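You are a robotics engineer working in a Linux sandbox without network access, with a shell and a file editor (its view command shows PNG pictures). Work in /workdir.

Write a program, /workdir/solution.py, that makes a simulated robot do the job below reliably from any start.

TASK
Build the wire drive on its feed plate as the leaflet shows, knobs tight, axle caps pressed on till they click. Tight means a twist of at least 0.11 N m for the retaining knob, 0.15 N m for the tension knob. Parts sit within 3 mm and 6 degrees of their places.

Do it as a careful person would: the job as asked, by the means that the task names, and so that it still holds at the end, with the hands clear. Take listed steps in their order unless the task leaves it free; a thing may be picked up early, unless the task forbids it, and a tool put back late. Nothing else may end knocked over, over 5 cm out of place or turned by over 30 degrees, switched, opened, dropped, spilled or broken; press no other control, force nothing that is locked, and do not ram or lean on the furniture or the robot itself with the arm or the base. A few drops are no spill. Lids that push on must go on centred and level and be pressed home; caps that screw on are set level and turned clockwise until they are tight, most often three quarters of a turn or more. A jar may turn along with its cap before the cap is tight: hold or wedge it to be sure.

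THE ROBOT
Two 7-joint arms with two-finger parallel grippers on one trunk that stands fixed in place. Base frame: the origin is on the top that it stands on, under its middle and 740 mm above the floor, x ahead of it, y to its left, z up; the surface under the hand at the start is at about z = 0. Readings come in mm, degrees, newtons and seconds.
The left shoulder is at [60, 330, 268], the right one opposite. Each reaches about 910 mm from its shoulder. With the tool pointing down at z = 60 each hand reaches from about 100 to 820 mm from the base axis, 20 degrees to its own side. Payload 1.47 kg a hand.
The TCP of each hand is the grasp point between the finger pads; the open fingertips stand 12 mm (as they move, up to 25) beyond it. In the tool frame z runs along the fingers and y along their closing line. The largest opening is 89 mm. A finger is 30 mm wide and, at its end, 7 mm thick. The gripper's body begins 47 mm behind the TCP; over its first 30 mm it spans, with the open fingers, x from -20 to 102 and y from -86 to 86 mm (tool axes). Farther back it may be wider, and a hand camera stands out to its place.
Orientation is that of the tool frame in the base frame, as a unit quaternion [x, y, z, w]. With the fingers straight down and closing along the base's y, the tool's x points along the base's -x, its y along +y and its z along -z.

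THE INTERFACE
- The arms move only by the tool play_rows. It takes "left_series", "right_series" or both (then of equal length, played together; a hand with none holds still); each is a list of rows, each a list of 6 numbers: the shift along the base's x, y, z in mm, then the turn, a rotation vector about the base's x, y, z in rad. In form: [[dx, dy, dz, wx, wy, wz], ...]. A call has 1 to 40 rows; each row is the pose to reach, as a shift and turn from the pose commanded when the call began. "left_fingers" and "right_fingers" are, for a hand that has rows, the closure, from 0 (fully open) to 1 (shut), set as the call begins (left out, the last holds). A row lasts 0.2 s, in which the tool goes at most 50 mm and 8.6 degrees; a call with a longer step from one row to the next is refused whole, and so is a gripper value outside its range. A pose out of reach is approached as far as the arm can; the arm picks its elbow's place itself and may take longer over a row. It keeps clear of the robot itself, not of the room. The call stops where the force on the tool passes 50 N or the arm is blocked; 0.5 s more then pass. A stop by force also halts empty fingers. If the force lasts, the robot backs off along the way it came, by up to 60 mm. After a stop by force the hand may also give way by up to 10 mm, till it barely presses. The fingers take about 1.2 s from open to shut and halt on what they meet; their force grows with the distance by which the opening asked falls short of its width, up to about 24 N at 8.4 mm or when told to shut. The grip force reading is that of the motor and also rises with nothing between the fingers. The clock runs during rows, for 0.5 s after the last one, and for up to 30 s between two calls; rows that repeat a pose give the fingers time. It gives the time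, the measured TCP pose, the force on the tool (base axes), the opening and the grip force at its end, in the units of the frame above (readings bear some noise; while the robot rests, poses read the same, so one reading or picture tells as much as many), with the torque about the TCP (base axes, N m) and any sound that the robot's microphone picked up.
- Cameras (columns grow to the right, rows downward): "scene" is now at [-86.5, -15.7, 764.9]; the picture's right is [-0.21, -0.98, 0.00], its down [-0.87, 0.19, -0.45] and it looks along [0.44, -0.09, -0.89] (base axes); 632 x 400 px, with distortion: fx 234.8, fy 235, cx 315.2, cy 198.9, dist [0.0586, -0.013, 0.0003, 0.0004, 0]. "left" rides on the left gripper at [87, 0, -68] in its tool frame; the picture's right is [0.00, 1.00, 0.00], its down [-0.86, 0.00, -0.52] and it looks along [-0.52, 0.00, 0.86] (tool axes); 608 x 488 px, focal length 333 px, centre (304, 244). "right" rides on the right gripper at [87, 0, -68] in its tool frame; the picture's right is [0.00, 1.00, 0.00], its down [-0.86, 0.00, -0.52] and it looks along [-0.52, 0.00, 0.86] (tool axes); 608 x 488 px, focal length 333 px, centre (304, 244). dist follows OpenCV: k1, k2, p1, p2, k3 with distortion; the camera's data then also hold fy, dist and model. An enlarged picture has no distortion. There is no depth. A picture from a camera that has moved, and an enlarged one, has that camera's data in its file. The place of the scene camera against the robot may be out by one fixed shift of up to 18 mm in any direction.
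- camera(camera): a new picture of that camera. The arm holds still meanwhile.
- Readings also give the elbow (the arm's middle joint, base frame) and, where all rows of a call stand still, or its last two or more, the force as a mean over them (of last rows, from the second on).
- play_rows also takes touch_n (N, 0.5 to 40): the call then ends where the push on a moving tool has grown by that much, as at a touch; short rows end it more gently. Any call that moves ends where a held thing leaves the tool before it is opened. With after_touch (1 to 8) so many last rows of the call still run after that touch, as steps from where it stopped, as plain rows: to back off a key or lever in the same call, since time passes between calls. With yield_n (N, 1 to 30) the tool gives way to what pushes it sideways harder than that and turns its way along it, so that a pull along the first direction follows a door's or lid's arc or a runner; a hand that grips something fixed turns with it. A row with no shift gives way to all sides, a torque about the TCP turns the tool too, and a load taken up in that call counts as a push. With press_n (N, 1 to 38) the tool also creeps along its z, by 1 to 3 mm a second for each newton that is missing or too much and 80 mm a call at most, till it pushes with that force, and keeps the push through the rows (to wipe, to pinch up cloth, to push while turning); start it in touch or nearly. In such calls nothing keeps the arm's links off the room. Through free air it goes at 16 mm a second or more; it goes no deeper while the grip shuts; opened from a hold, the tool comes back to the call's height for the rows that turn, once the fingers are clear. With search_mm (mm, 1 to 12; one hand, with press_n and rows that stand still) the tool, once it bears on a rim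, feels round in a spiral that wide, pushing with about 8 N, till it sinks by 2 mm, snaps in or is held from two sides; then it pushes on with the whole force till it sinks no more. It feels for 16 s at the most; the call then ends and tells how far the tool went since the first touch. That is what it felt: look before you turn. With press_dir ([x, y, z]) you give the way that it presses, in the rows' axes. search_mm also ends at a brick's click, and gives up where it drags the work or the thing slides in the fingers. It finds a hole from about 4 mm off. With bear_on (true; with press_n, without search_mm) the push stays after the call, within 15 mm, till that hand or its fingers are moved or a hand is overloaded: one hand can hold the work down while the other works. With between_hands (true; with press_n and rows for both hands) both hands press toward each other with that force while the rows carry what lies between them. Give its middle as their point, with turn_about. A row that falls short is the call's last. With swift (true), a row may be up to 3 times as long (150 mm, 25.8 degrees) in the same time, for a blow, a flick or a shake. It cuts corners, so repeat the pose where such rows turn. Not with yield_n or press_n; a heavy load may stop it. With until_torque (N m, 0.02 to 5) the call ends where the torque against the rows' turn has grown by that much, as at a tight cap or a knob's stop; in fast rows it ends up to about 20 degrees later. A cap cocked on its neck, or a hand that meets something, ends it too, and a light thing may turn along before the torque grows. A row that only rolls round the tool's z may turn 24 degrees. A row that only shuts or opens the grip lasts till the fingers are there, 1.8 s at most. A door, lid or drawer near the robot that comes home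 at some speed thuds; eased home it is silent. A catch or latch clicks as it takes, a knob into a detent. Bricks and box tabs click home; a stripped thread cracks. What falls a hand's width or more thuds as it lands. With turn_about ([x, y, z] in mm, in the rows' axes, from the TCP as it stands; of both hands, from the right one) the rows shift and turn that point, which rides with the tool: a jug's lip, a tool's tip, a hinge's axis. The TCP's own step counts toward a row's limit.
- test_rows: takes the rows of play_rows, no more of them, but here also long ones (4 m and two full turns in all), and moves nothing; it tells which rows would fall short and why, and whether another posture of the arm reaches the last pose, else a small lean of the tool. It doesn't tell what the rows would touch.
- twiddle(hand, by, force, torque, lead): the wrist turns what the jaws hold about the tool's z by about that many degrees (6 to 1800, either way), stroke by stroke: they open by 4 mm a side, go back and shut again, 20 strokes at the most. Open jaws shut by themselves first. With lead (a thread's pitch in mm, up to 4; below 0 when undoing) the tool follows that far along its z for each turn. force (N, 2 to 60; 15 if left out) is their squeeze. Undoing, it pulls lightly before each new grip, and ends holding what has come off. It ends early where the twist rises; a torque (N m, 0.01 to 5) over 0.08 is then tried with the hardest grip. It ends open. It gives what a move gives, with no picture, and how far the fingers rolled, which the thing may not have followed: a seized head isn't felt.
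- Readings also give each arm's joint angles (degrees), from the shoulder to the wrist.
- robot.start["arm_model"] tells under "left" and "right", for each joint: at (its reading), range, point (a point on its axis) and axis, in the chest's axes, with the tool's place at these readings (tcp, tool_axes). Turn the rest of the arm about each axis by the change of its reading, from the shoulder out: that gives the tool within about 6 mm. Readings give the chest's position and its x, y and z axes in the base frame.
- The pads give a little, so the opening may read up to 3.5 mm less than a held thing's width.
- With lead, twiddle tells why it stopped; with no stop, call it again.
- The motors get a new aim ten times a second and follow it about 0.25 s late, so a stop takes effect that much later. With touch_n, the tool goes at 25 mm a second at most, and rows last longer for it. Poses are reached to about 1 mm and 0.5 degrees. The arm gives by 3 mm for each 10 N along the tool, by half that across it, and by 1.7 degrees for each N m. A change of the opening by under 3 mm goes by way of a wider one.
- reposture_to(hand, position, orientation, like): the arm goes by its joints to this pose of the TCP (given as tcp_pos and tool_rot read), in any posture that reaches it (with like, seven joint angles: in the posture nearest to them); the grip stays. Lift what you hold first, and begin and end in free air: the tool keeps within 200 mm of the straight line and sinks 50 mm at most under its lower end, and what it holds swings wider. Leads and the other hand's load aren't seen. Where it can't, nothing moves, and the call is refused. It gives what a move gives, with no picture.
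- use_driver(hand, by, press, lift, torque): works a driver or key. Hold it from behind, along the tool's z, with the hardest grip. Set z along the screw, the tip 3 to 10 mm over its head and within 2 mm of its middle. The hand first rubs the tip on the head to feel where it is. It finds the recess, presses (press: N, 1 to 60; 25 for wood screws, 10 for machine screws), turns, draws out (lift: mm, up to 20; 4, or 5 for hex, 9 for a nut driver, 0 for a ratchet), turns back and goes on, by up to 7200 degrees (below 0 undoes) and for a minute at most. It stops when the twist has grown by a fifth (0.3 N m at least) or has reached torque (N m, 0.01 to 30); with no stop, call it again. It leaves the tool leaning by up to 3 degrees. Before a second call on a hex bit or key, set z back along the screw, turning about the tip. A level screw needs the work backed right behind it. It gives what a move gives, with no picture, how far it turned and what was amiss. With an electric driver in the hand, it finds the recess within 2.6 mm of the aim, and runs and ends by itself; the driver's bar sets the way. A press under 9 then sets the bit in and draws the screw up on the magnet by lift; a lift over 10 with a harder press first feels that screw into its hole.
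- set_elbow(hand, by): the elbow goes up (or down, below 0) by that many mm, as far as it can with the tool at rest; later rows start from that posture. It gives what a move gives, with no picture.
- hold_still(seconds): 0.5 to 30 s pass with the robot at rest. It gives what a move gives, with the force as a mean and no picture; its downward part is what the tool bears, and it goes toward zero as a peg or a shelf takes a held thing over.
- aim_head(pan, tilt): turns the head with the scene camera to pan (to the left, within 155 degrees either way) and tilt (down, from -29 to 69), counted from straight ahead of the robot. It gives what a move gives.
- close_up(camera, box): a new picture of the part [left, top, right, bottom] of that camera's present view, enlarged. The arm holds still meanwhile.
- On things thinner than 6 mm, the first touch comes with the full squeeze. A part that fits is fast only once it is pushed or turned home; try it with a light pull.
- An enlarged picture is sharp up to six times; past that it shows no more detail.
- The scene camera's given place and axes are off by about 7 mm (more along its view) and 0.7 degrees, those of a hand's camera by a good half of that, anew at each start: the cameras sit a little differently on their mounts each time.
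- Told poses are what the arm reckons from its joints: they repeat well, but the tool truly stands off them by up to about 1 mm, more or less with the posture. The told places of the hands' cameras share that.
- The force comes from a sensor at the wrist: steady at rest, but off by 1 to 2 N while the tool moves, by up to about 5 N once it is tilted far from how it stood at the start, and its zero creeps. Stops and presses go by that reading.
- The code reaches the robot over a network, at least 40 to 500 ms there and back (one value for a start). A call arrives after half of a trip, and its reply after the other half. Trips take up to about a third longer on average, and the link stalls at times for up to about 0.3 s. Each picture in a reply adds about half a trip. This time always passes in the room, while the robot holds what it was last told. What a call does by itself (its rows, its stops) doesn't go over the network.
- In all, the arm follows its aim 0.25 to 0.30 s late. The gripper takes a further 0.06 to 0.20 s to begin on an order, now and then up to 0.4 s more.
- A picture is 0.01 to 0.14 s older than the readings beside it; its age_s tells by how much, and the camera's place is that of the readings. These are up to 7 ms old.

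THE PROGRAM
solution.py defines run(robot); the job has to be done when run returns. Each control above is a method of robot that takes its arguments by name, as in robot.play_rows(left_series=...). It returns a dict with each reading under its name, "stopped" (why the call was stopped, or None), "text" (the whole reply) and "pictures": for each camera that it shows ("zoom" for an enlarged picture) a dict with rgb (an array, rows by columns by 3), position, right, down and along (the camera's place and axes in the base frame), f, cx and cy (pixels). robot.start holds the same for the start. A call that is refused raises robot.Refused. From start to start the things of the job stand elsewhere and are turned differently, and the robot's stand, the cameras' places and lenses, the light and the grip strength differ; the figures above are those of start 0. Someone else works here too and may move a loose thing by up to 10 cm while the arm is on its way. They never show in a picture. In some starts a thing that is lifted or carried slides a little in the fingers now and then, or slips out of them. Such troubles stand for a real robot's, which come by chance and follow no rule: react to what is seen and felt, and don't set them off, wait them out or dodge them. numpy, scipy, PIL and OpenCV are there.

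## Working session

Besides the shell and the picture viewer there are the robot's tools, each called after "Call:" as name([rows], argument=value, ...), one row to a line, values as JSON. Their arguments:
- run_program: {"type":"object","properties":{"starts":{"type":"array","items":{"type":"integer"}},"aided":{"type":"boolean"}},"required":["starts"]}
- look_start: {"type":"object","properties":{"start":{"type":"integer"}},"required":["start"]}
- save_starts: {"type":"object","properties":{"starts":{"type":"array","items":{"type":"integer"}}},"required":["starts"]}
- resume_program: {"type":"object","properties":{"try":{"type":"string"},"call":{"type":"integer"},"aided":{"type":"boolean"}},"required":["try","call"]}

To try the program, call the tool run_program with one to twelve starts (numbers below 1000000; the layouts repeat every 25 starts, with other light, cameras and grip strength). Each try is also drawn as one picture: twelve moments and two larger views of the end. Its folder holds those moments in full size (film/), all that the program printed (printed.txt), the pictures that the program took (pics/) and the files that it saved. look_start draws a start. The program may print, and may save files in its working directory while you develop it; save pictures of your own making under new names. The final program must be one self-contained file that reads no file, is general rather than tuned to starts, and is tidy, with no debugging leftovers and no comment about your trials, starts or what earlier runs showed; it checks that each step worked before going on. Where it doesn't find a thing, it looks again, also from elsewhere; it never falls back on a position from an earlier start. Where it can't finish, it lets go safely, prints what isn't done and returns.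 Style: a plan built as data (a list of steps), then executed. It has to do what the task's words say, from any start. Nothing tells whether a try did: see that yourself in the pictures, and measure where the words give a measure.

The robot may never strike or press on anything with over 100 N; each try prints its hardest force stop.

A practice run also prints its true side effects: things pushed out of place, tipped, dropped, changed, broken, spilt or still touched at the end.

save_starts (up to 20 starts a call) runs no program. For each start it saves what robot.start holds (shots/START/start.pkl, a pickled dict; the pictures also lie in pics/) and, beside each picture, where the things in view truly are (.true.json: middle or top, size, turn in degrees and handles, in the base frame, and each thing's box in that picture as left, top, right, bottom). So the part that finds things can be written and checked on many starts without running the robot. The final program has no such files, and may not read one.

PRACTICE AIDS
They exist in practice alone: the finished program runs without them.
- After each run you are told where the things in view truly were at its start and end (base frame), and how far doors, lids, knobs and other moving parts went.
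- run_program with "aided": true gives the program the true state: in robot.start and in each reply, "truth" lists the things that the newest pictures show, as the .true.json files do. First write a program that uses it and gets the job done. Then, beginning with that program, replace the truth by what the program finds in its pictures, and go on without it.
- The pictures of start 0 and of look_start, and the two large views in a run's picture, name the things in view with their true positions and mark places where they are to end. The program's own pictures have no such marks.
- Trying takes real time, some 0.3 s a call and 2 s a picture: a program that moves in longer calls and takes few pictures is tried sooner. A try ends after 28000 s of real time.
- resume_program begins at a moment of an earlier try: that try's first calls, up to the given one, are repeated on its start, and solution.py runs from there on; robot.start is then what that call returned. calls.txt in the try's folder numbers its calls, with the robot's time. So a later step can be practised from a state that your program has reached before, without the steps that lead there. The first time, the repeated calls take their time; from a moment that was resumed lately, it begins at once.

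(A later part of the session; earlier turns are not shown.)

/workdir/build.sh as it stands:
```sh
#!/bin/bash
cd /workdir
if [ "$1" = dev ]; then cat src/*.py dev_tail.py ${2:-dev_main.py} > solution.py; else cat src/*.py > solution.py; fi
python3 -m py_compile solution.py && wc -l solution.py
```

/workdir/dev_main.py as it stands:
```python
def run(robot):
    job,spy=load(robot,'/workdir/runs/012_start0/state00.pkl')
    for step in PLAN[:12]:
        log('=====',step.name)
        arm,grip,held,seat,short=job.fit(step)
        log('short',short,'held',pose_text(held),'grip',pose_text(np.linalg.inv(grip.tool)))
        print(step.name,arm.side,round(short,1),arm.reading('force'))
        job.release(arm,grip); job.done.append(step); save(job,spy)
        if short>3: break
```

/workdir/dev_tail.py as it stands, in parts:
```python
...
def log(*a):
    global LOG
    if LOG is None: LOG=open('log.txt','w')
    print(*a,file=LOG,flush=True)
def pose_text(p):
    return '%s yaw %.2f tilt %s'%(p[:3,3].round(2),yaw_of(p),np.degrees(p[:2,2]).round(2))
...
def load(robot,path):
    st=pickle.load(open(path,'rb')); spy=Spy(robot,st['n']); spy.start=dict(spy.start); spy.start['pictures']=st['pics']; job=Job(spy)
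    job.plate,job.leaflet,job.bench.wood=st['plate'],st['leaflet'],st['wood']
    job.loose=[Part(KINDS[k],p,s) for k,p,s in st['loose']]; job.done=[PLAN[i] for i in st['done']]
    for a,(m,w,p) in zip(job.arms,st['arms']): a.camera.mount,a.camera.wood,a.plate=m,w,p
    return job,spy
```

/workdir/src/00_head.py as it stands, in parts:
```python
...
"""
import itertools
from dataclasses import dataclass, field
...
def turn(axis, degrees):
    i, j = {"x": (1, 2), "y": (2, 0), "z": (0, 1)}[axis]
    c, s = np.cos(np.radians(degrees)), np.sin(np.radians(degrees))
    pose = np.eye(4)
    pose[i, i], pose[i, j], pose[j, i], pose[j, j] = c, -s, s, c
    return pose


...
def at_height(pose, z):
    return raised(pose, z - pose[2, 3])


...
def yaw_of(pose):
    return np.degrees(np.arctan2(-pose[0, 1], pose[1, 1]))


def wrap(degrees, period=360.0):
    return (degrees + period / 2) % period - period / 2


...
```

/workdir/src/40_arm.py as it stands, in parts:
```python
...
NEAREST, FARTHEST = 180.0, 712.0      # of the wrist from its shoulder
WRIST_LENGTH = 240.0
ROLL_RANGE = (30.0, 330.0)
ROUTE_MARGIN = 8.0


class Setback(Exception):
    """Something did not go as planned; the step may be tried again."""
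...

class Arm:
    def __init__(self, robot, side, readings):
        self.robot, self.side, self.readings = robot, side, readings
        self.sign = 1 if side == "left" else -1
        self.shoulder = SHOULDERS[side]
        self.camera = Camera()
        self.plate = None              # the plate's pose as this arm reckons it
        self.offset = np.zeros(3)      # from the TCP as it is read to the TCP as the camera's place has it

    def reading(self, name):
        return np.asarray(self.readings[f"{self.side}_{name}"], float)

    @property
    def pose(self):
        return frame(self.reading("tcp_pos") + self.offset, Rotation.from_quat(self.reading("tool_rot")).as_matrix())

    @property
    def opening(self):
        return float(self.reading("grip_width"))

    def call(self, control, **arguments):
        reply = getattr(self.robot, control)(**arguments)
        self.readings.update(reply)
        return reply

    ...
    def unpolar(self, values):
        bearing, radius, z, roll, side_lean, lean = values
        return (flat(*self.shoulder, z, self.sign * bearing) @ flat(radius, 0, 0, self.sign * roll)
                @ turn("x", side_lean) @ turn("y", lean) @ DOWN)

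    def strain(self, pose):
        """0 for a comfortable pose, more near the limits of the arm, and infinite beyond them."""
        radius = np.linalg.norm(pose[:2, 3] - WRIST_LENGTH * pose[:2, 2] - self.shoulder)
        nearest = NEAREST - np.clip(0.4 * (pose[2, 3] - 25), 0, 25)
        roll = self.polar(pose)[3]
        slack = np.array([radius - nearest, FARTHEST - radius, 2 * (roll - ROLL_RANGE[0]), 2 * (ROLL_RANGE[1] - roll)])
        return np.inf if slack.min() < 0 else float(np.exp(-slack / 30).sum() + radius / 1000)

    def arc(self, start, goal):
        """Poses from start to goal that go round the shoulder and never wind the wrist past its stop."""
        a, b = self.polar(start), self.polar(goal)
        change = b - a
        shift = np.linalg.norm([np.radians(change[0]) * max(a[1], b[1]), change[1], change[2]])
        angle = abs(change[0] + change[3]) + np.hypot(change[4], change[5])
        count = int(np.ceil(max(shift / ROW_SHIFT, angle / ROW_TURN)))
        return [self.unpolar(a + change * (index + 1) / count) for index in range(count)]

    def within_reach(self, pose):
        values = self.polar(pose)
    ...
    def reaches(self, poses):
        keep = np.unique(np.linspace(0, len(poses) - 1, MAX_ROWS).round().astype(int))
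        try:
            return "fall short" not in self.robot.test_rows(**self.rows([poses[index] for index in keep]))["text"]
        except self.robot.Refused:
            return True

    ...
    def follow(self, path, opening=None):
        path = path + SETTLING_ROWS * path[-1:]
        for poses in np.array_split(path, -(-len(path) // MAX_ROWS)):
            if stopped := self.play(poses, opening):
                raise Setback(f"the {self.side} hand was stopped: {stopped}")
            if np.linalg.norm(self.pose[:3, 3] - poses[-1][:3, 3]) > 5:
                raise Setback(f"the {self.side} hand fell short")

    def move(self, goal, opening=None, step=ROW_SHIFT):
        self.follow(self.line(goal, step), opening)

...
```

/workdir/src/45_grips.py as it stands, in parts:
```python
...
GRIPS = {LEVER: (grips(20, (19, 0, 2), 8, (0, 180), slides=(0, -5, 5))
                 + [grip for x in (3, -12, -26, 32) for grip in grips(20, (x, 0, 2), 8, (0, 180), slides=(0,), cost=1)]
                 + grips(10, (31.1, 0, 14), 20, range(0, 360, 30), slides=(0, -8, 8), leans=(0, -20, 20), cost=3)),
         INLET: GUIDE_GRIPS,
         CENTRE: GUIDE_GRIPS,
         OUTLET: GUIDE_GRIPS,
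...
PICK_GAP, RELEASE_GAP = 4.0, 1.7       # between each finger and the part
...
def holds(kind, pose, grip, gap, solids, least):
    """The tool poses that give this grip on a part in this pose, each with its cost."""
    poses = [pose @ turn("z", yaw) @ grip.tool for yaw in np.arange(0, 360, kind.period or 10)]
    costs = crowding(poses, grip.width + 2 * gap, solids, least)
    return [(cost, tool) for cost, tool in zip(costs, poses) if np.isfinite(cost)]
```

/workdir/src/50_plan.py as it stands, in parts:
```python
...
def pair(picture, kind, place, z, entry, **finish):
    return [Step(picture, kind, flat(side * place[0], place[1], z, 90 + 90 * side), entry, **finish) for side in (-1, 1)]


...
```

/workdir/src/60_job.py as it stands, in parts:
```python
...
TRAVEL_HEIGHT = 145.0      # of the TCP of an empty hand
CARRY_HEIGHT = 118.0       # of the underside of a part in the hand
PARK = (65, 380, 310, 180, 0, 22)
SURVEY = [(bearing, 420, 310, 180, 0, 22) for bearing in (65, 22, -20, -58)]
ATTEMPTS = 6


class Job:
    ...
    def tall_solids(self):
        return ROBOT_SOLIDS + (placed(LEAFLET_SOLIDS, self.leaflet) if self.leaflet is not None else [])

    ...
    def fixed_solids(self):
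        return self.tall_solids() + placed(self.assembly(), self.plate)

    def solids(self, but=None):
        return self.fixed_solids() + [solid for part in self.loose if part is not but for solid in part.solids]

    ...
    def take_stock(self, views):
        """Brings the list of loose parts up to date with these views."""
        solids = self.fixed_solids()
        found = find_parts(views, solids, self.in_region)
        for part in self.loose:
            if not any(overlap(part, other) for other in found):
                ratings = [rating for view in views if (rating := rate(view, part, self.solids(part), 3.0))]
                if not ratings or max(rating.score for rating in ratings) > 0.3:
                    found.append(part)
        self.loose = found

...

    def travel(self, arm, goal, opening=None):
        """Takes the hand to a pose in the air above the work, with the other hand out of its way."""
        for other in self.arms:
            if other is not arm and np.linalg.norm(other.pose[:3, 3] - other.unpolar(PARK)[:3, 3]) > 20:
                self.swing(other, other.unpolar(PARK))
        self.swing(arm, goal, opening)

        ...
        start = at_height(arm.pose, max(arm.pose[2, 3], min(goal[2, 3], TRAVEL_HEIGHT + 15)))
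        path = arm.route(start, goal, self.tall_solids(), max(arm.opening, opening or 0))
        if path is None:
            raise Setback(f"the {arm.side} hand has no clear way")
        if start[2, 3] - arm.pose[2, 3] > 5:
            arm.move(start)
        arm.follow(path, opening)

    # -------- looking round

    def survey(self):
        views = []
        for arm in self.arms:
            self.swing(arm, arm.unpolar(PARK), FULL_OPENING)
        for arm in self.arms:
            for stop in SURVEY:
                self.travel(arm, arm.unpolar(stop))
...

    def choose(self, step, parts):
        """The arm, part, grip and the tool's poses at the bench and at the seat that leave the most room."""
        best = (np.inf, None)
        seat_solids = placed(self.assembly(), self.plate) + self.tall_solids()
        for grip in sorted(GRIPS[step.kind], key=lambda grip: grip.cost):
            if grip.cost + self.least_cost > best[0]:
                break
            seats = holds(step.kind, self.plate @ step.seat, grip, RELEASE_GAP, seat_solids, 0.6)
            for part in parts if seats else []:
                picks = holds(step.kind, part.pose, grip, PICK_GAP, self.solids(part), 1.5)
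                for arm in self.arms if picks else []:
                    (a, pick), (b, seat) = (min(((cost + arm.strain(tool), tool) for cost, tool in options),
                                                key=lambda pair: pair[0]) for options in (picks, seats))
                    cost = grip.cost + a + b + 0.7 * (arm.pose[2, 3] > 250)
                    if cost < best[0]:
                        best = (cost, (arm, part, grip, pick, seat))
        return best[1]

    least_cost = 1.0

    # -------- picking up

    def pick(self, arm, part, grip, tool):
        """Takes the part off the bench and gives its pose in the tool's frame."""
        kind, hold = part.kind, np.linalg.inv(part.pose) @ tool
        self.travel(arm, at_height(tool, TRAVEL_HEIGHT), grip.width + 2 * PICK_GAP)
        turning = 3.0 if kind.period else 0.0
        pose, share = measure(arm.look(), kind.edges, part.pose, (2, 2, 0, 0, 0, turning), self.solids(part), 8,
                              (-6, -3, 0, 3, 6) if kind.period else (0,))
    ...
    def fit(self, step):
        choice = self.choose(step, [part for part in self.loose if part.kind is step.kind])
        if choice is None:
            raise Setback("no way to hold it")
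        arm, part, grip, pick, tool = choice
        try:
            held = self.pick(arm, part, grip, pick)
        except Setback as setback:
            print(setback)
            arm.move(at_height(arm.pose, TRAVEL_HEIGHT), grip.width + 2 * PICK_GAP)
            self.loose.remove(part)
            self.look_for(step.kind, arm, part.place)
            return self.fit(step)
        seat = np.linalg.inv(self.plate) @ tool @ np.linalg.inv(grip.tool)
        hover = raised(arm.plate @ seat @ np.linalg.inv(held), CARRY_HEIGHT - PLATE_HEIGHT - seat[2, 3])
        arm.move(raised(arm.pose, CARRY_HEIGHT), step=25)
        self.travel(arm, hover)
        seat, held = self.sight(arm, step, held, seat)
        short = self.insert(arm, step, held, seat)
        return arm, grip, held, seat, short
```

Call:
run_program(starts=[0], aided=true)

```text
start 0: the program ran to its end; ended at 60 s after 106 calls; force stops 0; side effects: none; picture: runs/015_start0/film.png
truly, at the start (base frame, mm): pressure lever middle [90.0, 137.0, 17.0], turned -64.0 degrees; carrier gear middle [98.0, -37.0, 5.0], turned 75.0 degrees; grooved drive roller middle [269.0, 145.0, 8.0], turned -28.0 degrees; smooth pressure roller middle [359.0, 179.0, 8.0], turned -103.0 degrees; pressure lever middle [435.0, -332.0, 17.0], turned -6.0 degrees; carrier gear middle [184.0, -305.0, 5.0], turned -115.0 degrees; grooved drive roller middle [419.0, -171.0, 8.0], turned -89.0 degrees; smooth pressure roller middle [588.0, -397.0, 8.0], turned -11.0 degrees; motor pinion middle [449.0, 105.0, 13.0], turned 2.0 degrees; inlet guide middle [412.0, 47.0, 18.0], turned 92.0 degrees; centre guide middle [145.0, -180.0, 18.0], turned 169.0 degrees; outlet guide middle [257.0, -288.0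, 18.0], turned 66.0 degrees; gear guard middle [210.0, 273.0, 15.0], turned -45.0 degrees; retaining knob middle [367.0, -6.0, 8.0], turned 121.0 degrees; tension knob middle [373.0, 102.0, 20.0], turned 108.0 degrees; axle cap middle [177.0, 55.0, 7.0], turned 20.0 degrees
truly, at the end (base frame, mm): pressure lever middle [90.0, 137.0, 17.0], turned -64.0 degrees; carrier gear middle [98.0, -37.0, 5.0], turned 75.0 degrees; grooved drive roller middle [269.0, 145.0, 8.0], turned -28.0 degrees; smooth pressure roller middle [359.0, 179.0, 8.0], turned -103.0 degrees; pressure lever middle [435.0, -332.0, 17.0], turned -6.0 degrees; carrier gear middle [184.0, -305.0, 5.0], turned -115.0 degrees; grooved drive roller middle [419.0, -171.0, 8.0], turned -89.0 degrees; smooth pressure roller middle [588.0, -397.0, 8.0], turned -11.0 degrees; motor pinion middle [449.0, 105.0, 13.0], turned 2.0 degrees; inlet guide middle [412.0, 47.0, 18.0], turned 92.0 degrees; centre guide middle [145.0, -180.0, 18.0], turned 169.0 degrees; outlet guide middle [257.0, -288.0, 18.0], turned 66.0 degrees; gear guard middle [210.0, 273.0, 15.0], turned -45.0 degrees; retaining knob middle [367.0, -6.0, 8.0], turned 121.0 degrees; tension knob middle [373.0, 102.0, 20.0], turned 108.0 degrees; axle cap middle [177.0, 55.0, 7.0], turned 20.0 degrees
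roll 60 [  93.3   -9.1  -42.9  138.9   -8.    48.  -113.6] [  96. -336.  563.]
  z 25 [0, 60, 80, 110, 110, 0, 0, 170, 210, 230]
  z 145 [0, 0, 40, 30, 80, 0, 110, 190, 260, 250]
roll 120 [ 85.4  -7.6 -35.  138.3  -5.8  48.6 -55.9] [  90.1 -328.8  564. ]
  z 25 [0, 20, 110, 80, 90, 60, 0, 170, 210, 220]
  z 145 [0, 0, 70, 20, 40, 0, 200, 240, 210, 200]
roll 180 [ 82.7  -7.6 -32.4 138.8  -5.6  47.8   4.6] [  88.8 -328.9  564.1]
  z 25 [0, 40, 90, 110, 80, 0, 0, 170, 220, 220]
  z 145 [0, 0, 0, 70, 0, 0, 150, 190, 220, 200]
roll 240 [ 75.6  -7.2 -25.3 138.8  -4.2  47.8  63.2] [  83.9 -325.9  565.1]
  z 25 [0, 60, 80, 70, 50, 0, 0, 170, 220, 220]
  z 145 [0, 0, 40, 20, 20, 0, 140, 190, 220, 210]
roll 300 [ 74.4  -7.2 -24.2 138.9  -4.1  47.7 123.2] [  83.9 -325.9  565.1]
  z 25 [0, 20, 50, 80, 90, 60, 0, 170, 220, 210]
  z 145 [0, 0, 20, 30, 40, 0, 100, 200, 210, 200]
{"the arm would meet the robot's body", 'the arm would meet the other arm'}
```

```bash
cd /workdir && python3 - <<'EOF'
import pickle
for s in range(20):
    S=pickle.load(open(f'shots/{s}/start.pkl','rb')); print(s,S['left_tcp_pos'],S['right_tcp_pos'],S['left_tool_rot'],[round(j) for j in S['left_joint angles']],[round(j) for j in S['right_joint angles']])
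EOF
python3 - <<'EOF'
s=open('/workdir/src/60_job.py').read()
s=s.replace("PARK = (65, 380, 310, 180, 0, 22)","PARK = (55, 520, 320, 180, 0, 0)")
old=s[s.index('    def travel(self'):s.index('    # -------- looking round')]
new='''    def make_way(self, arm):
        for other in self.arms:
            if other is not arm and not other.parked:
                self.swing(other, other.unpolar(PARK))

    def travel(self, arm, goal, opening=None):
        """Takes the hand to a pose in the air above the work, with the other hand out of its way."""
        self.make_way(arm)
        self.swing(arm, goal, opening)

    def swing(self, arm, goal, opening=None):
        start = at_height(arm.pose, max(arm.pose[2, 3], min(goal[2, 3], TRAVEL_HEIGHT)))
        path = arm.route(start, goal, self.tall_solids(), max(arm.opening, opening or 0))
        if path is None:
            raise Setback(f"the {arm.side} hand has no clear way")
        if start[2, 3] - arm.pose[2, 3] > 5:
            arm.move(start)
        arm.follow(path, opening)

    def can_visit(self, arm, poses, opening):
        """Whether the hand can go down to each of these poses in turn."""
        self.make_way(arm)
        path, start = [], at_height(arm.pose, max(arm.pose[2, 3], TRAVEL_HEIGHT))
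        for pose in poses:
            above = at_height(pose, TRAVEL_HEIGHT)
            route = arm.route(start, above, self.tall_solids(), opening)
            if route is None:
                return False
            path += route[::-3][::-1] + [at_height(pose, z) for z in (100, pose[2, 3], TRAVEL_HEIGHT)]
            start = above
        return arm.reaches(path)

'''
s=s.replace(old,new)
old=s[s.index('    def choose(self'):s.index('    # -------- picking up')]
new='''    def choose(self, kind, parts, seat_options):
        """The arm, part, grip and the tool's poses at the bench and at the goal that leave the most room. Or None."""
        seat_options = functools.cache(seat_options)
        pick_options = functools.cache(lambda part, grip: holds(kind, part.pose, grip, PICK_GAP, self.solids(part), 1.5))
        for _ in range(25):
            best = (np.inf, None)
            for grip in sorted(GRIPS[kind], key=lambda grip: grip.cost):
                if grip.cost + ORDINARY_COST > best[0]:
                    break
                for part, arm in itertools.product(parts if seat_options(grip) else [], self.arms):
                    (a, pick), (b, seat) = arm.easiest(pick_options(part, grip)), arm.easiest(seat_options(grip))
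                    cost = grip.cost + a + b + 0.7 * arm.parked
                    if cost < best[0]:
                        best = (cost, (arm, part, grip, pick, seat))
            if best[1] is None:
                return None
            arm, part, grip, pick, seat = best[1]
            log('   choice', arm.side, 'cost %.1f grip %.1f' % (best[0], grip.cost), pose_text(pick), pose_text(seat))
            if self.can_visit(arm, [pick, seat], grip.width + 2 * PICK_GAP):
                return best[1]
            arm.refused.append(seat if self.can_visit(arm, [pick], grip.width + 2 * PICK_GAP) else pick)
        return None

'''
s=s.replace(old,new)
s=s.replace("choice = self.choose(step, [part for part in self.loose if part.kind is step.kind])","""solids = self.fixed_solids()
        choice = self.choose(step.kind, [part for part in self.loose if part.kind is step.kind],
                             lambda grip: holds(step.kind, self.plate @ step.seat, grip, RELEASE_GAP, solids, 0.6))""")
s=s.replace("ATTEMPTS = 6","ATTEMPTS = 6\nORDINARY_COST = 3.0        # of a pick and a seating with room to spare")
s=s.replace("PARK = (55, 520, 320, 180, 0, 0)\n","")
open('/workdir/src/60_job.py','w').write(s)
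s=open('/workdir/src/40_arm.py').read()
s=s.replace("ROUTE_MARGIN = 8.0\n","ROUTE_MARGIN = 8.0\nPARK = (55, 520, 320, 180, 0, 0)      # stretched out, so that the elbow too is out of the other arm's way\n")
s=s.replace('''        self.offset = np.zeros(3) ''','''        self.refused = []              # poses that proved out of reach
        self.offset = np.zeros(3) ''')
s=s.replace('''    def call(self, control''','''    @property
    def parked(self):
        return np.linalg.norm((self.pose - self.unpolar(PARK))[:3, 3]) < 20

    def call(self, control''')
old=s[s.index('    def strain(self'):s.index('    def arc(self')]
new='''    def strain(self, pose):
        """A cost that is low for a comfortable pose, rises near the arm's limits and is infinite beyond them."""
        radius = np.linalg.norm(wrist_of(pose) - self.shoulder)
        nearest = NEAREST - np.clip(0.4 * (pose[2, 3] - 25), 0, 25)
        roll = self.sign * (yaw_of(pose) - np.degrees(np.arctan2(*(pose[:2, 3] - self.shoulder)[::-1]))) % 360
        slack = np.array([radius - nearest, FARTHEST - radius, 2 * (roll - ROLL_RANGE[0]), 2 * (ROLL_RANGE[1] - roll)])
        cost = np.inf if slack.min() < 0 else np.exp(-slack / 30).sum() + radius / 1000
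        for other in self.refused:
            apart = np.linalg.norm(wrist_of(other) - wrist_of(pose)) + abs(other[2, 3] - pose[2, 3])
            turned = abs(wrap(yaw_of(other) - yaw_of(pose)))
            cost += np.inf if apart < 8 and turned < 15 else np.exp(-(apart / 40) ** 2) * (1 + 4 * np.exp(-(turned / 45) ** 2))
        return float(cost)

    def easiest(self, options):
        return min(((cost + self.strain(pose), pose) for cost, pose in options), key=lambda pair: pair[0],
                   default=(np.inf, None))

'''
s=s.replace(old,new)
s=s.replace("radius = np.linalg.norm(pose[:2, 3] - WRIST_LENGTH * pose[:2, 2] - self.shoulder)","radius = np.linalg.norm(wrist_of(pose) - self.shoulder)")
s=s.replace('''class Arm:''','''def wrist_of(pose):
    return pose[:2, 3] - WRIST_LENGTH * pose[:2, 2]


class Arm:''')
open('/workdir/src/40_arm.py','w').write(s)
s=open('/workdir/src/00_head.py').read()
s=s.replace("import itertools","import functools\nimport itertools")
open('/workdir/src/00_head.py','w').write(s)
EOF
sed -i "s#runs/012_start0/state00.pkl#runs/014_start0/state01.pkl#; s/PLAN\[:12\]/PLAN[len(job.done):12]/" dev_main.py; ./build.sh dev; tail -8 runs/014_start0/calls.txt
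```

```text
0 [376.2, 108.4, 310.7] [368.6, -280.4, 322.0] [0.0, 1.0, 0.0, 0.0] [38, -18, -3, 122, -1, 76, -144] [71, -49, -40, 129, -29, 92, -139]
1 [383.7, 512.5, 325.2] [515.2, 15.4, 298.9] [-0.001, 1.0, -0.002, -0.001] [-44, -21, 12, 122, 5, 80, 146] [21, 20, 20, 81, -7, 80, -138]
2 [374.7, 271.3, 379.5] [377.7, -104.7, 357.9] [0.0, 1.0, 0.001, 0.0] [69, -42, -37, 118, -24, 97, -143] [53, -18, -15, 113, -4, 84, -140]
3 [411.7, 490.4, 305.9] [462.8, 5.7, 374.4] [0.0, 1.0, 0.0, 0.0] [-43, -19, 16, 122, 5, 76, 151] [31, 11, 11, 80, -2, 90, -139]
4 [500.6, 27.9, 325.7] [407.3, -394.5, 295.6] [-0.001, 1.0, 0.002, 0.002] [14, 12, 24, 87, -5, 82, -142] [-58, -33, 38, 129, 20, 79, 151]
5 [435.8, 155.2, 283.0] [375.7, -112.1, 309.7] [0.0, 1.0, 0.0, 0.001] [71, -17, -41, 120, -11, 72, -145] [57, -20, -19, 122, -6, 77, -139]
6 [480.4, 421.5, 284.8] [462.2, -21.6, 370.2] [0.0, 1.0, 0.0, 0.0] [-49, -11, 34, 118, 6, 72, 162] [27, 7, 11, 86, -1, 88, -142]
7 [380.6, 263.1, 335.7] [532.0, -74.1, 352.4] [0.0, 1.0, 0.0, -0.001] [50, -34, -28, 126, -15, 86, -152] [4, 14, 29, 81, -7, 87, -147]
8 [186.8, 710.2, 352.7] [387.7, 55.7, 333.7] [0.001, 1.0, 0.001, 0.0] [-90, -16, 15, 112, 4, 83, 104] [46, 6, 4, 93, 0, 82, -130]
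9 [484.4, 129.5, 284.6] [341.8, -191.2, 364.0] [-0.001, 1.0, 0.0, -0.001] [19, -2, 6, 110, 0, 72, -155] [63, -36, -25, 123, -14, 90, -138]
10 [365.5, 141.1, 330.7] [369.9, -129.1, 321.7] [0.0, 1.0, 0.0, 0.0] [61, -26, -23, 123, -10, 82, -138] [63, -24, -24, 123, -10, 80, -138]
11 [346.5, 182.3, 382.3] [381.9, -87.4, 285.3] [0.0, 1.0, 0.0, 0.0] [64, -33, -25, 118, -13, 92, -138] [44, -15, -6, 123, -2, 72, -142]
12 [417.2, 200.6, 287.3] [379.9, -93.5, 315.7] [-0.001, 1.0, -0.001, 0.001] [78, -31, -47, 126, -22, 77, -140] [46, -16, -8, 119, -2, 77, -142]
13 [344.0, 187.2, 371.5] [354.7, -165.2, 363.8] [0.0, 1.0, 0.0, 0.0] [61, -34, -23, 121, -13, 91, -139] [64, -30, -25, 120, -12, 88, -138]
14 [386.5, 255.4, 381.2] [376.3, -106.0, 322.4] [0.0, 1.0, -0.001, 0.0] [68, -37, -37, 116, -21, 95, -144] [54, -19, -16, 120, -5, 78, -140]
15 [410.2, 213.5, 300.6] [424.5, -183.5, 306.0] [0.0, 1.0, 0.0, 0.0] [38, -22, -16, 126, -6, 76, -156] [83, -28, -49, 120, -22, 80, -139]
16 [353.4, 298.8, 342.8] [462.2, 0.5, 378.3] [0.0, 1.0, 0.0, 0.0] [56, -45, -32, 128, -22, 92, -148] [31, 10, 9, 80, -2, 90, -140]
17 [338.0, 198.7, 375.7] [379.4, -97.4, 373.8] [-0.002, 1.0, 0.0, 0.0] [67, -38, -27, 121, -16, 93, -136] [52, -16, -14, 109, -4, 86, -140]
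18 [393.4, 243.4, 326.2] [368.6, -131.5, 329.0] [-0.001, 1.0, 0.0, 0.0] [35, -28, -16, 126, -8, 81, -158] [62, -24, -23, 122, -9, 81, -138]
19 [322.4, 450.7, 382.8] [462.0, 20.9, 343.6] [0.0, 1.0, 0.0, -0.001] [-50, -37, 16, 122, 10, 94, 143] [33, 12, 9, 84, -2, 85, -138]
1290 solution.py
49 117.9 s play_rows
50 119.8 s play_rows
51 122.8 s play_rows
52 124.6 s play_rows
53 126.7 s play_rows
54 128.9 s play_rows
55 130.3 s play_rows
56 131.4 s play_rows
```

Call:
resume_program(try="014_start0", call=53, aided=true)

```text
start 0: the program crashed; ended at 333 s after 119 calls; force stops 0; side effects: wd mid is still touched; picture: runs/016_start0/film.png
truly, at the start (base frame, mm): pressure lever middle [90.0, 137.0, 17.0], turned -64.0 degrees; carrier gear middle [98.0, -37.0, 5.0], turned 75.0 degrees; grooved drive roller middle [269.0, 145.0, 8.0], turned -28.0 degrees; smooth pressure roller middle [359.0, 179.0, 8.0], turned -103.0 degrees; pressure lever middle [435.0, -332.0, 17.0], turned -6.0 degrees; carrier gear middle [184.0, -305.0, 5.0], turned -115.0 degrees; grooved drive roller middle [419.0, -171.0, 8.0], turned -89.0 degrees; smooth pressure roller middle [588.0, -397.0, 8.0], turned -11.0 degrees; motor pinion middle [449.0, 105.0, 13.0], turned 2.0 degrees; inlet guide middle [412.0, 47.0, 18.0], turned 92.0 degrees; centre guide middle [145.0, -180.0, 18.0], turned 169.0 degrees; outlet guide middle [257.0, -288.0, 18.0], turned 66.0 degrees; gear guard middle [210.0, 273.0, 15.0], turned -45.0 degrees; retaining knob middle [367.0, -6.0, 8.0], turned 121.0 degrees; tension knob middle [373.0, 102.0, 20.0], turned 108.0 degrees; axle cap middle [177.0, 55.0, 7.0], turned 20.0 degrees
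truly, at the end (base frame, mm): pressure lever middle [291.0, -121.0, 67.0], turned -93.0 degrees; carrier gear middle [98.0, -37.0, 5.0], turned 75.0 degrees; pressure lever middle [290.0, 1.0, 67.0], turned 90.0 degrees; carrier gear middle [184.0, -305.0, 5.0], turned -115.0 degrees; smooth pressure roller middle [588.0, -397.0, 8.0], turned -11.0 degrees; inlet guide middle [270.0, 7.0, 68.0], turned -90.0 degrees; centre guide middle [174.0, -157.0, 136.0], turned -136.0 degrees; outlet guide middle [257.0, -288.0, 18.0], turned 66.0 degrees; retaining knob middle [367.0, -6.0, 8.0], turned 121.0 degrees; axle cap middle [177.0, 55.0, 7.0], turned 20.0 degrees; retaining knob middle [309.0, -417.0, 8.0], turned 111.0 degrees; tension knob middle [337.0, -117.0, 20.0], turned 175.0 degrees; axle cap middle [156.0, 1.0, 7.0], turned -29.0 degrees
the fingers did not close on the pressure lever
the right hand fell short
the right hand fell short
the right hand fell short
the right hand fell short
the fingers met something beside the pressure lever
the pressure lever is not where it was
step 2: pressure lever on the torch side left -0.1 [0.2 0.8 3.1]
step 3: inlet guide on the wire-in side left -0.2 [0.3 0.1 0.5]
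Traceback (most recent call last):
  File "solution.py", line 1286, in run
    arm,grip,held,seat,short=job.fit(step)
                             ~~~~~~~^^^^^^
  File "solution.py", line 1222, in fit
    self.travel(arm, hover)
    ~~~~~~~~~~~^^^^^^^^^^^^
  File "solution.py", line 1037, in travel
    self.swing(arm, goal, opening)
    ~~~~~~~~~~^^^^^^^^^^^^^^^^^^^^
  File "solution.py", line 1046, in swing
    arm.follow(path, opening)
    ~~~~~~~~~~^^^^^^^^^^^^^^^
  File "solution.py", line 843, in follow
    raise Setback(f"the {self.side} hand fell short")
<run_path>.Setback: the left hand fell short
```

```bash
cd /workdir; cut -c1-215 runs/016_start0/log.txt | sed 's/play_rows //; s/M \[[^]]*\]//' | head -150
```

```text
===== step 2: pressure lever on the torch side
   choice right cost 3.0 grip 0.0 [ 82.49 152.17  27.29] yaw -65.00 tilt [ 0. -0.] [ 291.1  -103.77   77.29] yaw -90.17 tilt [-0. -0.]
#54 t129 r31 left 7 [137.6  81.2  10.5] {} -> [358.7, 755.9, 320.2] F [0.2, -0.1, 0.0]  w 88.8  
#55 test_rows every row is in reach
#56 t132 r34 right 9 [-207.3  172.6   -9.9] {'right_fingers': 0.68} -> [82.2, 152.6, 144.6] F [0.0, 0.2, -0.1]  w 28.1  
#57 camera right
   measure 1 pick d [ 0.8  -0.06  0.  ] dyaw 0.44 tilt [-0. -0.] share 0.56 n 178
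#58 t135 r38 right 5 [  0.5  -1.  -57.4] {} -> [83.7, 151.5, 87.3] F [0.1, 0.3, 0.3]  w 28.1  
#59 close_up right
   measure 2 pick d [-0.09 -0.22 -0.  ] dyaw 0.12 tilt [-0.  0.] share 0.99 n 178
#60 t137 r43 right 5 [ -1.1  -0.1 -24.3] {} -> [81.9, 150.9, 62.8] F [0.2, 0.1, 0.0]  w 28.1  
#61 t140 r45 right 8 [  0.7   0.5 -35.8] {'touch_n': 5} -> [82.6, 151.8, 26.8] F [0.2, 0.2, 0.0]  w 28.1  
#62 t141 r46 right 1 [0. 0. 0.] {'right_fingers': 1.0} -> [82.8, 151.6, 26.6] F [0.0, 0.1, -0.1]  w 0.0  
#63 t143 r47 right 5 [  0.    0.  118.1] {'right_fingers': 0.68} -> [82.8, 152.1, 145.2] F [0.3, 0.2, -0.2]  w 28.1  
#64 t145 r48 right 8 [  8.  -17.8  84.5] {'right_fingers': 0.0} -> [90.9, 133.9, 229.8] F [0.1, 0.2, 0.0]  w 88.8  
#65 camera right
   choice left cost 7.1 grip 4.9 [114.73 243.39  43.11] yaw 105.00 tilt [-5.07 18.93] [ 291.11 -100.27   93.11] yaw 89.83 tilt [ 0.06 19.6 ]
#66 t155 r58 right 32 [ 266.6 -890.2   89.8] {} -> [356.8, -756.3, 319.5] F [0.1, 0.2, 0.1]  w 88.8  
#67 test_rows left hand would fall short: row 15, 16, 17, 18 (row 15: joint 1 at its end (1 is at the shoulder); short by 69.0 mm and 3.0 degrees; another posture of the arm reaches the last pose)
#68 test_rows every row is in reach
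   choice right cost 6.9 grip 4.9 [118.59 245.62  43.11] yaw 135.00 tilt [-13.86  13.86] [295.41 -99.13  93.11] yaw 119.83 tilt [-9.75 17.  ]
#69 test_rows every row is in reach
#70 t164 r65 right 35 [-238.9 1001.6 -174.9] {'right_fingers': 0.8} -> [117.8, 245.3, 144.6] F [-0.6, 0.1, 0.1]  w 18.1  
#71 camera right
   measure 3 pick d [-0.87 -0.33  0.  ] dyaw 2.38 tilt [-0. -0.] share 0.84 n 178
#72 t166 r70 right 5 [ -1.4  -0.2 -59.7] {} -> [117.9, 245.1, 104.4] F [0.1, 0.4, -0.1]  w 18.1  
#73 t167 r71 right 3 [ 0.   0.  39.9] {'right_fingers': 0.8} -> [118.1, 244.6, 144.7] F [0.0, 0.1, -0.1]  w 18.1  
#74 t170 r72 right 8 [ 46.7 -77.   84.6] {'right_fingers': 0.0} -> [164.1, 168.1, 229.9] F [0.3, 0.2, -0.2]  w 88.8  
#75 camera right
   choice right cost 6.2 grip 4.9 [118.74 246.59  43.11] yaw 135.00 tilt [-13.86  13.86] [295.41 -99.13  93.11] yaw 119.83 tilt [-9.75 17.  ]
#76 test_rows every row is in reach
#77 t174 r78 right 8 [-45.8  78.  -85.4] {'right_fingers': 0.8} -> [118.5, 246.0, 143.8] F [0.0, 0.1, 0.0]  w 17.8  
#78 camera right
   measure 4 pick d [-0.78 -1.28  0.  ] dyaw 2.40 tilt [ 0. -0.] share 0.83 n 178
#79 t176 r83 right 5 [ -1.9  -1.  -58.8] {} -> [117.3, 245.0, 107.1] F [-0.1, 0.2, 0.5]  w 17.8  
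#80 t178 r84 right 3 [ 0.   0.  37.3] {'right_fingers': 0.8} -> [117.2, 245.6, 144.8] F [-0.2, 0.2, -0.1]  w 17.8  
#81 t180 r85 right 8 [ 47.7 -77.2  84.6] {'right_fingers': 0.0} -> [165.5, 168.3, 229.4] F [0.3, -0.1, -0.1]  w 88.8  
#82 camera right
   choice right cost 6.2 grip 4.9 [118.75 246.48  43.11] yaw 135.00 tilt [-13.86  13.86] [295.41 -99.13  93.11] yaw 119.83 tilt [-9.75 17.  ]
#83 test_rows every row is in reach
#84 t185 r91 right 8 [-47.   77.9 -84.8] {'right_fingers': 0.8} -> [118.6, 245.8, 143.7] F [-0.1, -0.1, -0.3]  w 17.8  
#85 camera right
   measure 5 pick d [-1.09 -1.29  0.  ] dyaw 2.45 tilt [-0. -0.] share 0.83 n 178
#86 t187 r96 right 5 [ -2.   -1.  -58.7] {} -> [117.2, 245.2, 107.4] F [0.0, 0.2, 0.0]  w 17.8  
#87 t188 r97 right 3 [ 0.  0. 37.] {'right_fingers': 0.8} -> [117.4, 245.2, 144.6] F [-0.2, 0.1, 0.1]  w 17.8  
#88 t191 r99 right 8 [ 47.8 -77.   84.8] {'right_fingers': 0.0} -> [164.3, 168.3, 230.1] F [0.5, -0.1, -0.1]  w 88.8  
#89 camera right
   choice right cost 6.2 grip 4.9 [118.66 246.6   43.11] yaw 135.00 tilt [-13.86  13.86] [295.41 -99.13  93.11] yaw 119.83 tilt [-9.75 17.  ]
#90 test_rows every row is in reach
#91 t195 r106 right 8 [-46.1  77.8 -85.5] {'right_fingers': 0.8} -> [118.5, 246.4, 143.8] F [-0.4, 0.0, 0.0]  w 17.8  
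#92 camera right
   measure 6 pick d [-0.91 -1.24 -0.  ] dyaw 2.51 tilt [ 0. -0.] share 0.80 n 178
#93 t199 r115 right 5 [ -1.9  -1.4 -58.7] {} -> [116.9, 244.9, 85.0] F [-0.1, -0.2, 0.3]  w 17.8  
#94 close_up right
   measure 7 pick d [-0.06  0.09 -0.  ] dyaw -0.09 tilt [-0. -0.] share 0.79 n 178
#95 t201 r119 right 5 [ -0.5   0.3 -24.1] {} -> [116.9, 244.9, 85.0] F [-0.1, -0.1, -0.1]  w 17.8  
#96 t203 r120 right 4 [ 0.   0.  59.2] {'right_fingers': 0.8} -> [116.4, 244.6, 144.3] F [0.1, 0.1, 0.0]  w 17.8  
#97 t205 r122 right 8 [ 47.8 -77.1  84.9] {'right_fingers': 0.0} -> [164.9, 167.7, 229.6] F [0.4, 0.0, 0.0]  w 88.8  
#98 camera right
   choice right cost 6.2 grip 4.9 [116.38 245.34  43.11] yaw 140.00 tilt [-15.01  12.6 ] [295.41 -99.13  93.11] yaw 119.83 tilt [-9.75 17.  ]
#99 test_rows right hand would fall short: row 4, 5 (row 4: the arm would meet the robot's body; short by 56.0 mm and 0.0 degrees; another posture of the arm reaches the last pose)
#100 test_rows right hand would fall short: row 4, 5 (row 4: the arm would meet the robot's body; short by 56.0 mm and 0.0 degrees; another posture of the arm reaches the last pose)
   choice right cost 6.9 grip 4.9 [118.26 249.38  43.11] yaw 170.00 tilt [-19.3   3.4] [298.57 -95.99  93.11] yaw 149.83 tilt [-16.94   9.85]
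#101 test_rows right hand would fall short: row 3, 4, 5, 6 (row 3: the arm would meet the robot's body; short by 16.0 mm and 5.0 degrees; another posture of the arm reaches the last pose)
#102 test_rows right hand would fall short: row 3, 4, 5, 6 (row 3: the arm would meet the robot's body; short by 16.0 mm and 5.0 degrees; no clear posture reaches the last pose from here)
   choice left cost 8.2 grip 4.9 [116.38 245.34  43.11] yaw 140.00 tilt [-15.01  12.6 ] [295.41 -99.13  93.11] yaw 119.83 tilt [-9.75 17.  ]
#103 t216 r137 right 30 [ 193.1 -923.9   89.8] {} -> [357.7, -756.2, 319.0] F [0.3, -0.1, -0.3]  w 88.8  
#104 test_rows left hand would fall short: row 11, 12 (row 11: the arm would meet the robot's body; short by 55.0 mm and 0.0 degrees; another posture of the arm reaches the last pose)
#105 test_rows left hand would fall short: row 11, 12 (row 11: the arm would meet the robot's body; short by 55.0 mm and 0.0 degrees; another posture of the arm reaches the last pose)
   choice left cost 8.8 grip 5.6 [125.66 248.08  37.64] yaw 170.00 tilt [-19.3   3.4] [305.07 -99.77  87.64] yaw 149.83 tilt [-16.94   9.85]
#106 test_rows left hand would fall short: row 9, 10, 11, 12 (row 9: the arm would meet the robot's body; short by 9.0 mm and 1.0 degrees; another posture of the arm reaches the last pose)
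#107 test_rows left hand would fall short: row 9, 10, 11, 12 (row 9: the arm would meet the robot's body; short by 9.0 mm and 1.0 degrees; no clear posture reaches the last pose from here; it does with the tool turn
   choice right cost 12.6 grip 5.6 [125.66 248.08  37.64] yaw 170.00 tilt [-19.3   3.4] [305.07 -99.77  87.64] yaw 149.83 tilt [-16.94   9.85]
#108 test_rows right hand would fall short: row 11, 12, 13, 14 (row 11: the arm would meet the robot's body; short by 7.0 mm and 0.0 degrees; another posture of the arm reaches the last pose)
#109 test_rows right hand would fall short: row 11, 12, 13, 14 (row 11: the arm would meet the robot's body; short by 7.0 mm and 0.0 degrees; no clear posture reaches the last pose from here; it does with the tool t
   choice left cost 13.2 grip 5.6 [115.3  235.73  37.64] yaw 110.00 tilt [-6.7  18.41] [ 291.08 -107.79   87.64] yaw 89.83 tilt [ 0.06 19.6 ]
#110 test_rows every row is in reach
#111 t225 r151 left 28 [-243.1 -520.3 -174.8] {'left_fingers': 0.8} -> [115.6, 236.1, 145.2] F [0.6, -0.4, -0.4]  w 17.8  
#112 camera left
   measure 8 pick d [-0.48  0.24  0.  ] dyaw -2.88 tilt [-0. -0.] share 0.62 n 178
#113 t228 r155 left 5 [  0.3  -0.5 -59.6] {} -> [115.2, 235.1, 86.1] F [0.6, -0.4, -0.2]  w 17.8  
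#114 close_up left
   measure 9 pick d [-0.11  0.07  0.  ] dyaw 0.30 tilt [ 0. -0.] share 0.87 n 178
#115 t230 r161 left 5 [  0.6   0.3 -24.1] {} -> [115.5, 235.6, 61.1] F [0.5, -0.3, -0.2]  w 17.8  
#116 t232 r164 left 5 [  0.3  -0.2 -23.1] {'touch_n': 5} -> [116.2, 235.3, 38.6] F [0.3, -0.3, 0.3]  w 18.1 stopped in row 5 (left hand): the force on the tool changed by as much as was 
#117 t234 r166 left 5 [  0.    0.  106.7] {'left_fingers': 0.8} -> [115.4, 235.5, 145.2] F [0.3, -0.2, -0.3]  w 17.8  
#118 t237 r168 left 8 [  72.  -135.7   85.1] {'left_fingers': 0.0} -> [188.3, 99.7, 230.5] F [0.4, 0.0, 0.0]  w 88.8  
#119 camera left
   choice left cost 12.3 grip 5.6 [115.9  236.93  37.64] yaw 105.00 tilt [-5.07 18.93] [ 291.08 -107.79   87.64] yaw 89.83 tilt [ 0.06 19.6 ]
#120 test_rows every row is in reach
#121 t243 r178 left 9 [-72.5 136.7 -85.1] {'left_fingers': 0.8} -> [115.6, 236.3, 145.1] F [0.6, -0.3, -0.2]  w 17.8  
#122 camera left
   measure 10 pick d [-0.49 -0.65  0.  ] dyaw 3.97 tilt [ 0. -0.] share 0.45 n 178
#123 t245 r184 left 3 [0.  0.  0.3] {'left_fingers': 0.8} -> [115.6, 236.2, 145.2] F [0.6, -0.3, -0.2]  w 17.8  
#124 t248 r186 left 9 [  72.  -135.8   85.2] {'left_fingers': 0.0} -> [187.9, 100.4, 230.4] F [0.4, -0.1, 0.1]  w 88.8  
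#125 camera left
   choice left cost 12.3 grip 5.6 [116.63 237.33  37.64] yaw 105.00 tilt [-5.07 18.93] [ 291.08 -107.79   87.64] yaw 89.83 tilt [ 0.06 19.6 ]
#126 test_rows every row is in reach
#127 t254 r194 left 9 [-70.8 136.3 -84.9] {'left_fingers': 0.8} -> [116.7, 236.6, 145.6] F [0.5, -0.4, -0.1]  w 17.8  
#128 camera left
   measure 11 pick d [-1.66 -1.04  0.  ] dyaw 4.10 tilt [ 0. -0.] share 0.50 n 178
#129 t256 r198 left 5 [ -2.4  -1.2 -59.6] {} -> [113.9, 236.5, 86.2] F [0.5, -0.3, -0.1]  w 17.8  
#130 close_up left
   measure 12 pick d [ 1.33  0.32 -0.  ] dyaw -1.90 tilt [-0.  0.] share 0.84 n 178
#131 t258 r204 left 5 [  1.9  -0.6 -24.1] {} -> [115.9, 235.0, 62.6] F [0.4, -0.1, -0.3]  w 17.8  
#132 t260 r206 left 5 [ -0.1   0.9 -24.5] {'touch_n': 5} -> [116.5, 235.8, 38.4] F [0.0, -0.5, 1.3]  w 18.5  
#133 t262 r209 left 1 [0. 0. 0.] {'left_fingers': 1.0} -> [116.3, 235.4, 38.7] F [1.0, 0.3, 4.1]  w 10.0  
#134 close_up left
   measure 13 pick d [-0.42 -0.71 -0.  ] dyaw -1.54 tilt [-0.  0.] share 0.40 n 124
#135 t265 r216 left 7 [  0.   0. 118.] {} -> [115.9, 236.0, 156.3] F [0.3, -0.1, -0.8]  w 10.0  
#136 t268 r219 left 11 [ 174.9 -344.7    0.2] {} -> [291.2, -109.3, 155.5] F [0.4, -0.1, -0.8]  w 10.0  
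#137 close_up left
   measure 14 sight d [-0.2   0.33 -0.01] dyaw 0.02 tilt [0. 0.] share 0.86 n 235
   measure 15 sight d [-1.94  0.6  -0.03] dyaw -0.54 tilt [ 0.2  -0.08] share 0.51 n 125
#138 t271 r225 left 6 [  1.2   0.5 -36.3] {} -> [292.5, -107.9, 119.9] F [0.7, 0.0, -0.6]  w 10.0  
#139 t273 r228 left 5 [-0.1 -0.9 -7.7] {} -> [292.7, -109.4, 111.9] F [0.5, -0.1, -0.6]  w 10.0  
   lateral error [ 0.33 -0.56]
#140 t276 r231 left 9 [  0.    0.  -25.5] {'touch_n': 8} -> [292.9, -109.5, 88.3] F [0.2, 0.8, 3.1]  w 10.0  
   lateral error [ 0.53 -0.66]
short -0.14226354752180725 held [26.87  2.55 30.86] yaw 1.99 tilt [-19.56  -0.19] grip [26.95  0.   30.25] yaw 0.00 tilt [-19.6   0. ]
#141 t277 r232 left 1 [0. 0. 0.] {'left_fingers': 0.85} -> [293.3, -109.5, 88.2] F [1.1, 0.5, 3.9]  w 12.9  
#142 t279 r234 left 6 [ 0.   0.  67.1] {} -> [292.1, -109.1, 153.3] F [0.3, -0.2, -0.2]  w 12.9  
== state 2 call 142
===== step 3: inlet guide on the wire-in side
   choice left cost 3.6 grip 0.0 [411.7   39.89  42.22] yaw -90.00 tilt [-0. -0.] [270.94  15.39  92.22] yaw 89.83 tilt [0. 0.]
#143 test_rows every row is in reach
#144 t286 r238 left 28 [119.9 147.9  -8. ] {'left_fingers': 0.77} -> [411.6, 38.7, 145.0] F [0.4, 0.0, -0.1]  w 20.0  
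#145 camera left
   measure 16 pick d [ 1.   -0.49  0.  ] dyaw -0.05 tilt [0. 0.] share 0.79 n 58
#146 t289 r243 left 5 [  0.7  -0.1 -55.3] {} -> [412.8, 38.6, 89.9] F [0.4, 0.0, 0.0]  w 20.0  
#147 close_up left
   measure 17 pick d [-0.62  0.37 -0.  ] dyaw 1.56 tilt [ 0. -0.] share 0.91 n 58
#148 t291 r247 left 5 [ -0.7   0.3 -24.1] {} -> [411.6, 39.0, 66.0] F [0.4, 0.0, 0.0]  w 20.0  
#149 t293 r248 left 5 [  0.5  -0.1 -23.2] {'touch_n': 5} -> [413.0, 39.2, 43.3] F [0.5, -0.1, 0.0]  w 20.0  
#150 t294 r249 left 1 [0. 0. 0.] {'left_fingers': 1.0} -> [412.7, 38.7, 43.4] F [0.5, 0.0, 0.0]  w 11.8  
#151 close_up left
   measure 18 pick d [ 0.01 -0.55  0.  ] dyaw -0.18 tilt [ 0. -0.] share 1.00 n 24
#152 t297 r254 left 7 [  0.   0. 118.] {} -> [412.4, 38.6, 161.0] F [0.4, 0.1, -0.1]  w 11.8  
#153 t303 r260 left 26 [-142.6  -24.4    0.7] {} -> [270.3, 14.2, 161.9] F [0.6, 0.0, -0.4]  w 11.8  
#154 close_up left
   measure 19 sight d [0.28 0.41 0.06] dyaw 0.02 tilt [-0. -0.] share 0.99 n 147
   measure 20 sight d [-0.28  0.66 -0.12] dyaw 0.04 tilt [0.17 0.38] share 0.93 n 41
#155 t306 r268 left 7 [ -0.   -0.3 -49.1] {} -> [269.9, 14.0, 113.0] F [0.3, 0.0, -0.3]  w 11.8  
#156 t308 r270 left 5 [ 0.4 -0.1 -7.2] {} -> [270.8, 14.1, 105.3] F [0.5, 0.0, -0.1]  w 11.8  
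   lateral error [0.52 0.15]
#157 t310 r273 left 5 [  0.    0.  -13.5] {'touch_n': 8} -> [270.3, 13.9, 93.6] F [0.3, 0.1, 0.5]  w 11.8 stopped in row 5 (left hand): the force on the tool changed by as much as was a
   lateral error [ 0.02 -0.05]
short -0.2476904505562345 held [-0.41 -0.34 43.17] yaw -179.80 tilt [-0.61  0.07] grip [ 0.    0.   42.22] yaw 180.00 tilt [-0. -0.]
#158 t312 r274 left 1 [0. 0. 0.] {'left_fingers': 0.83} -> [270.5, 13.8, 93.6] F [0.3, 0.0, -0.2]  w 15.2  
#159 t314 r278 left 6 [ 0.  0. 62.] {} -> [270.5, 13.9, 155.7] F [0.4, 0.0, 0.0]  w 15.2  
```

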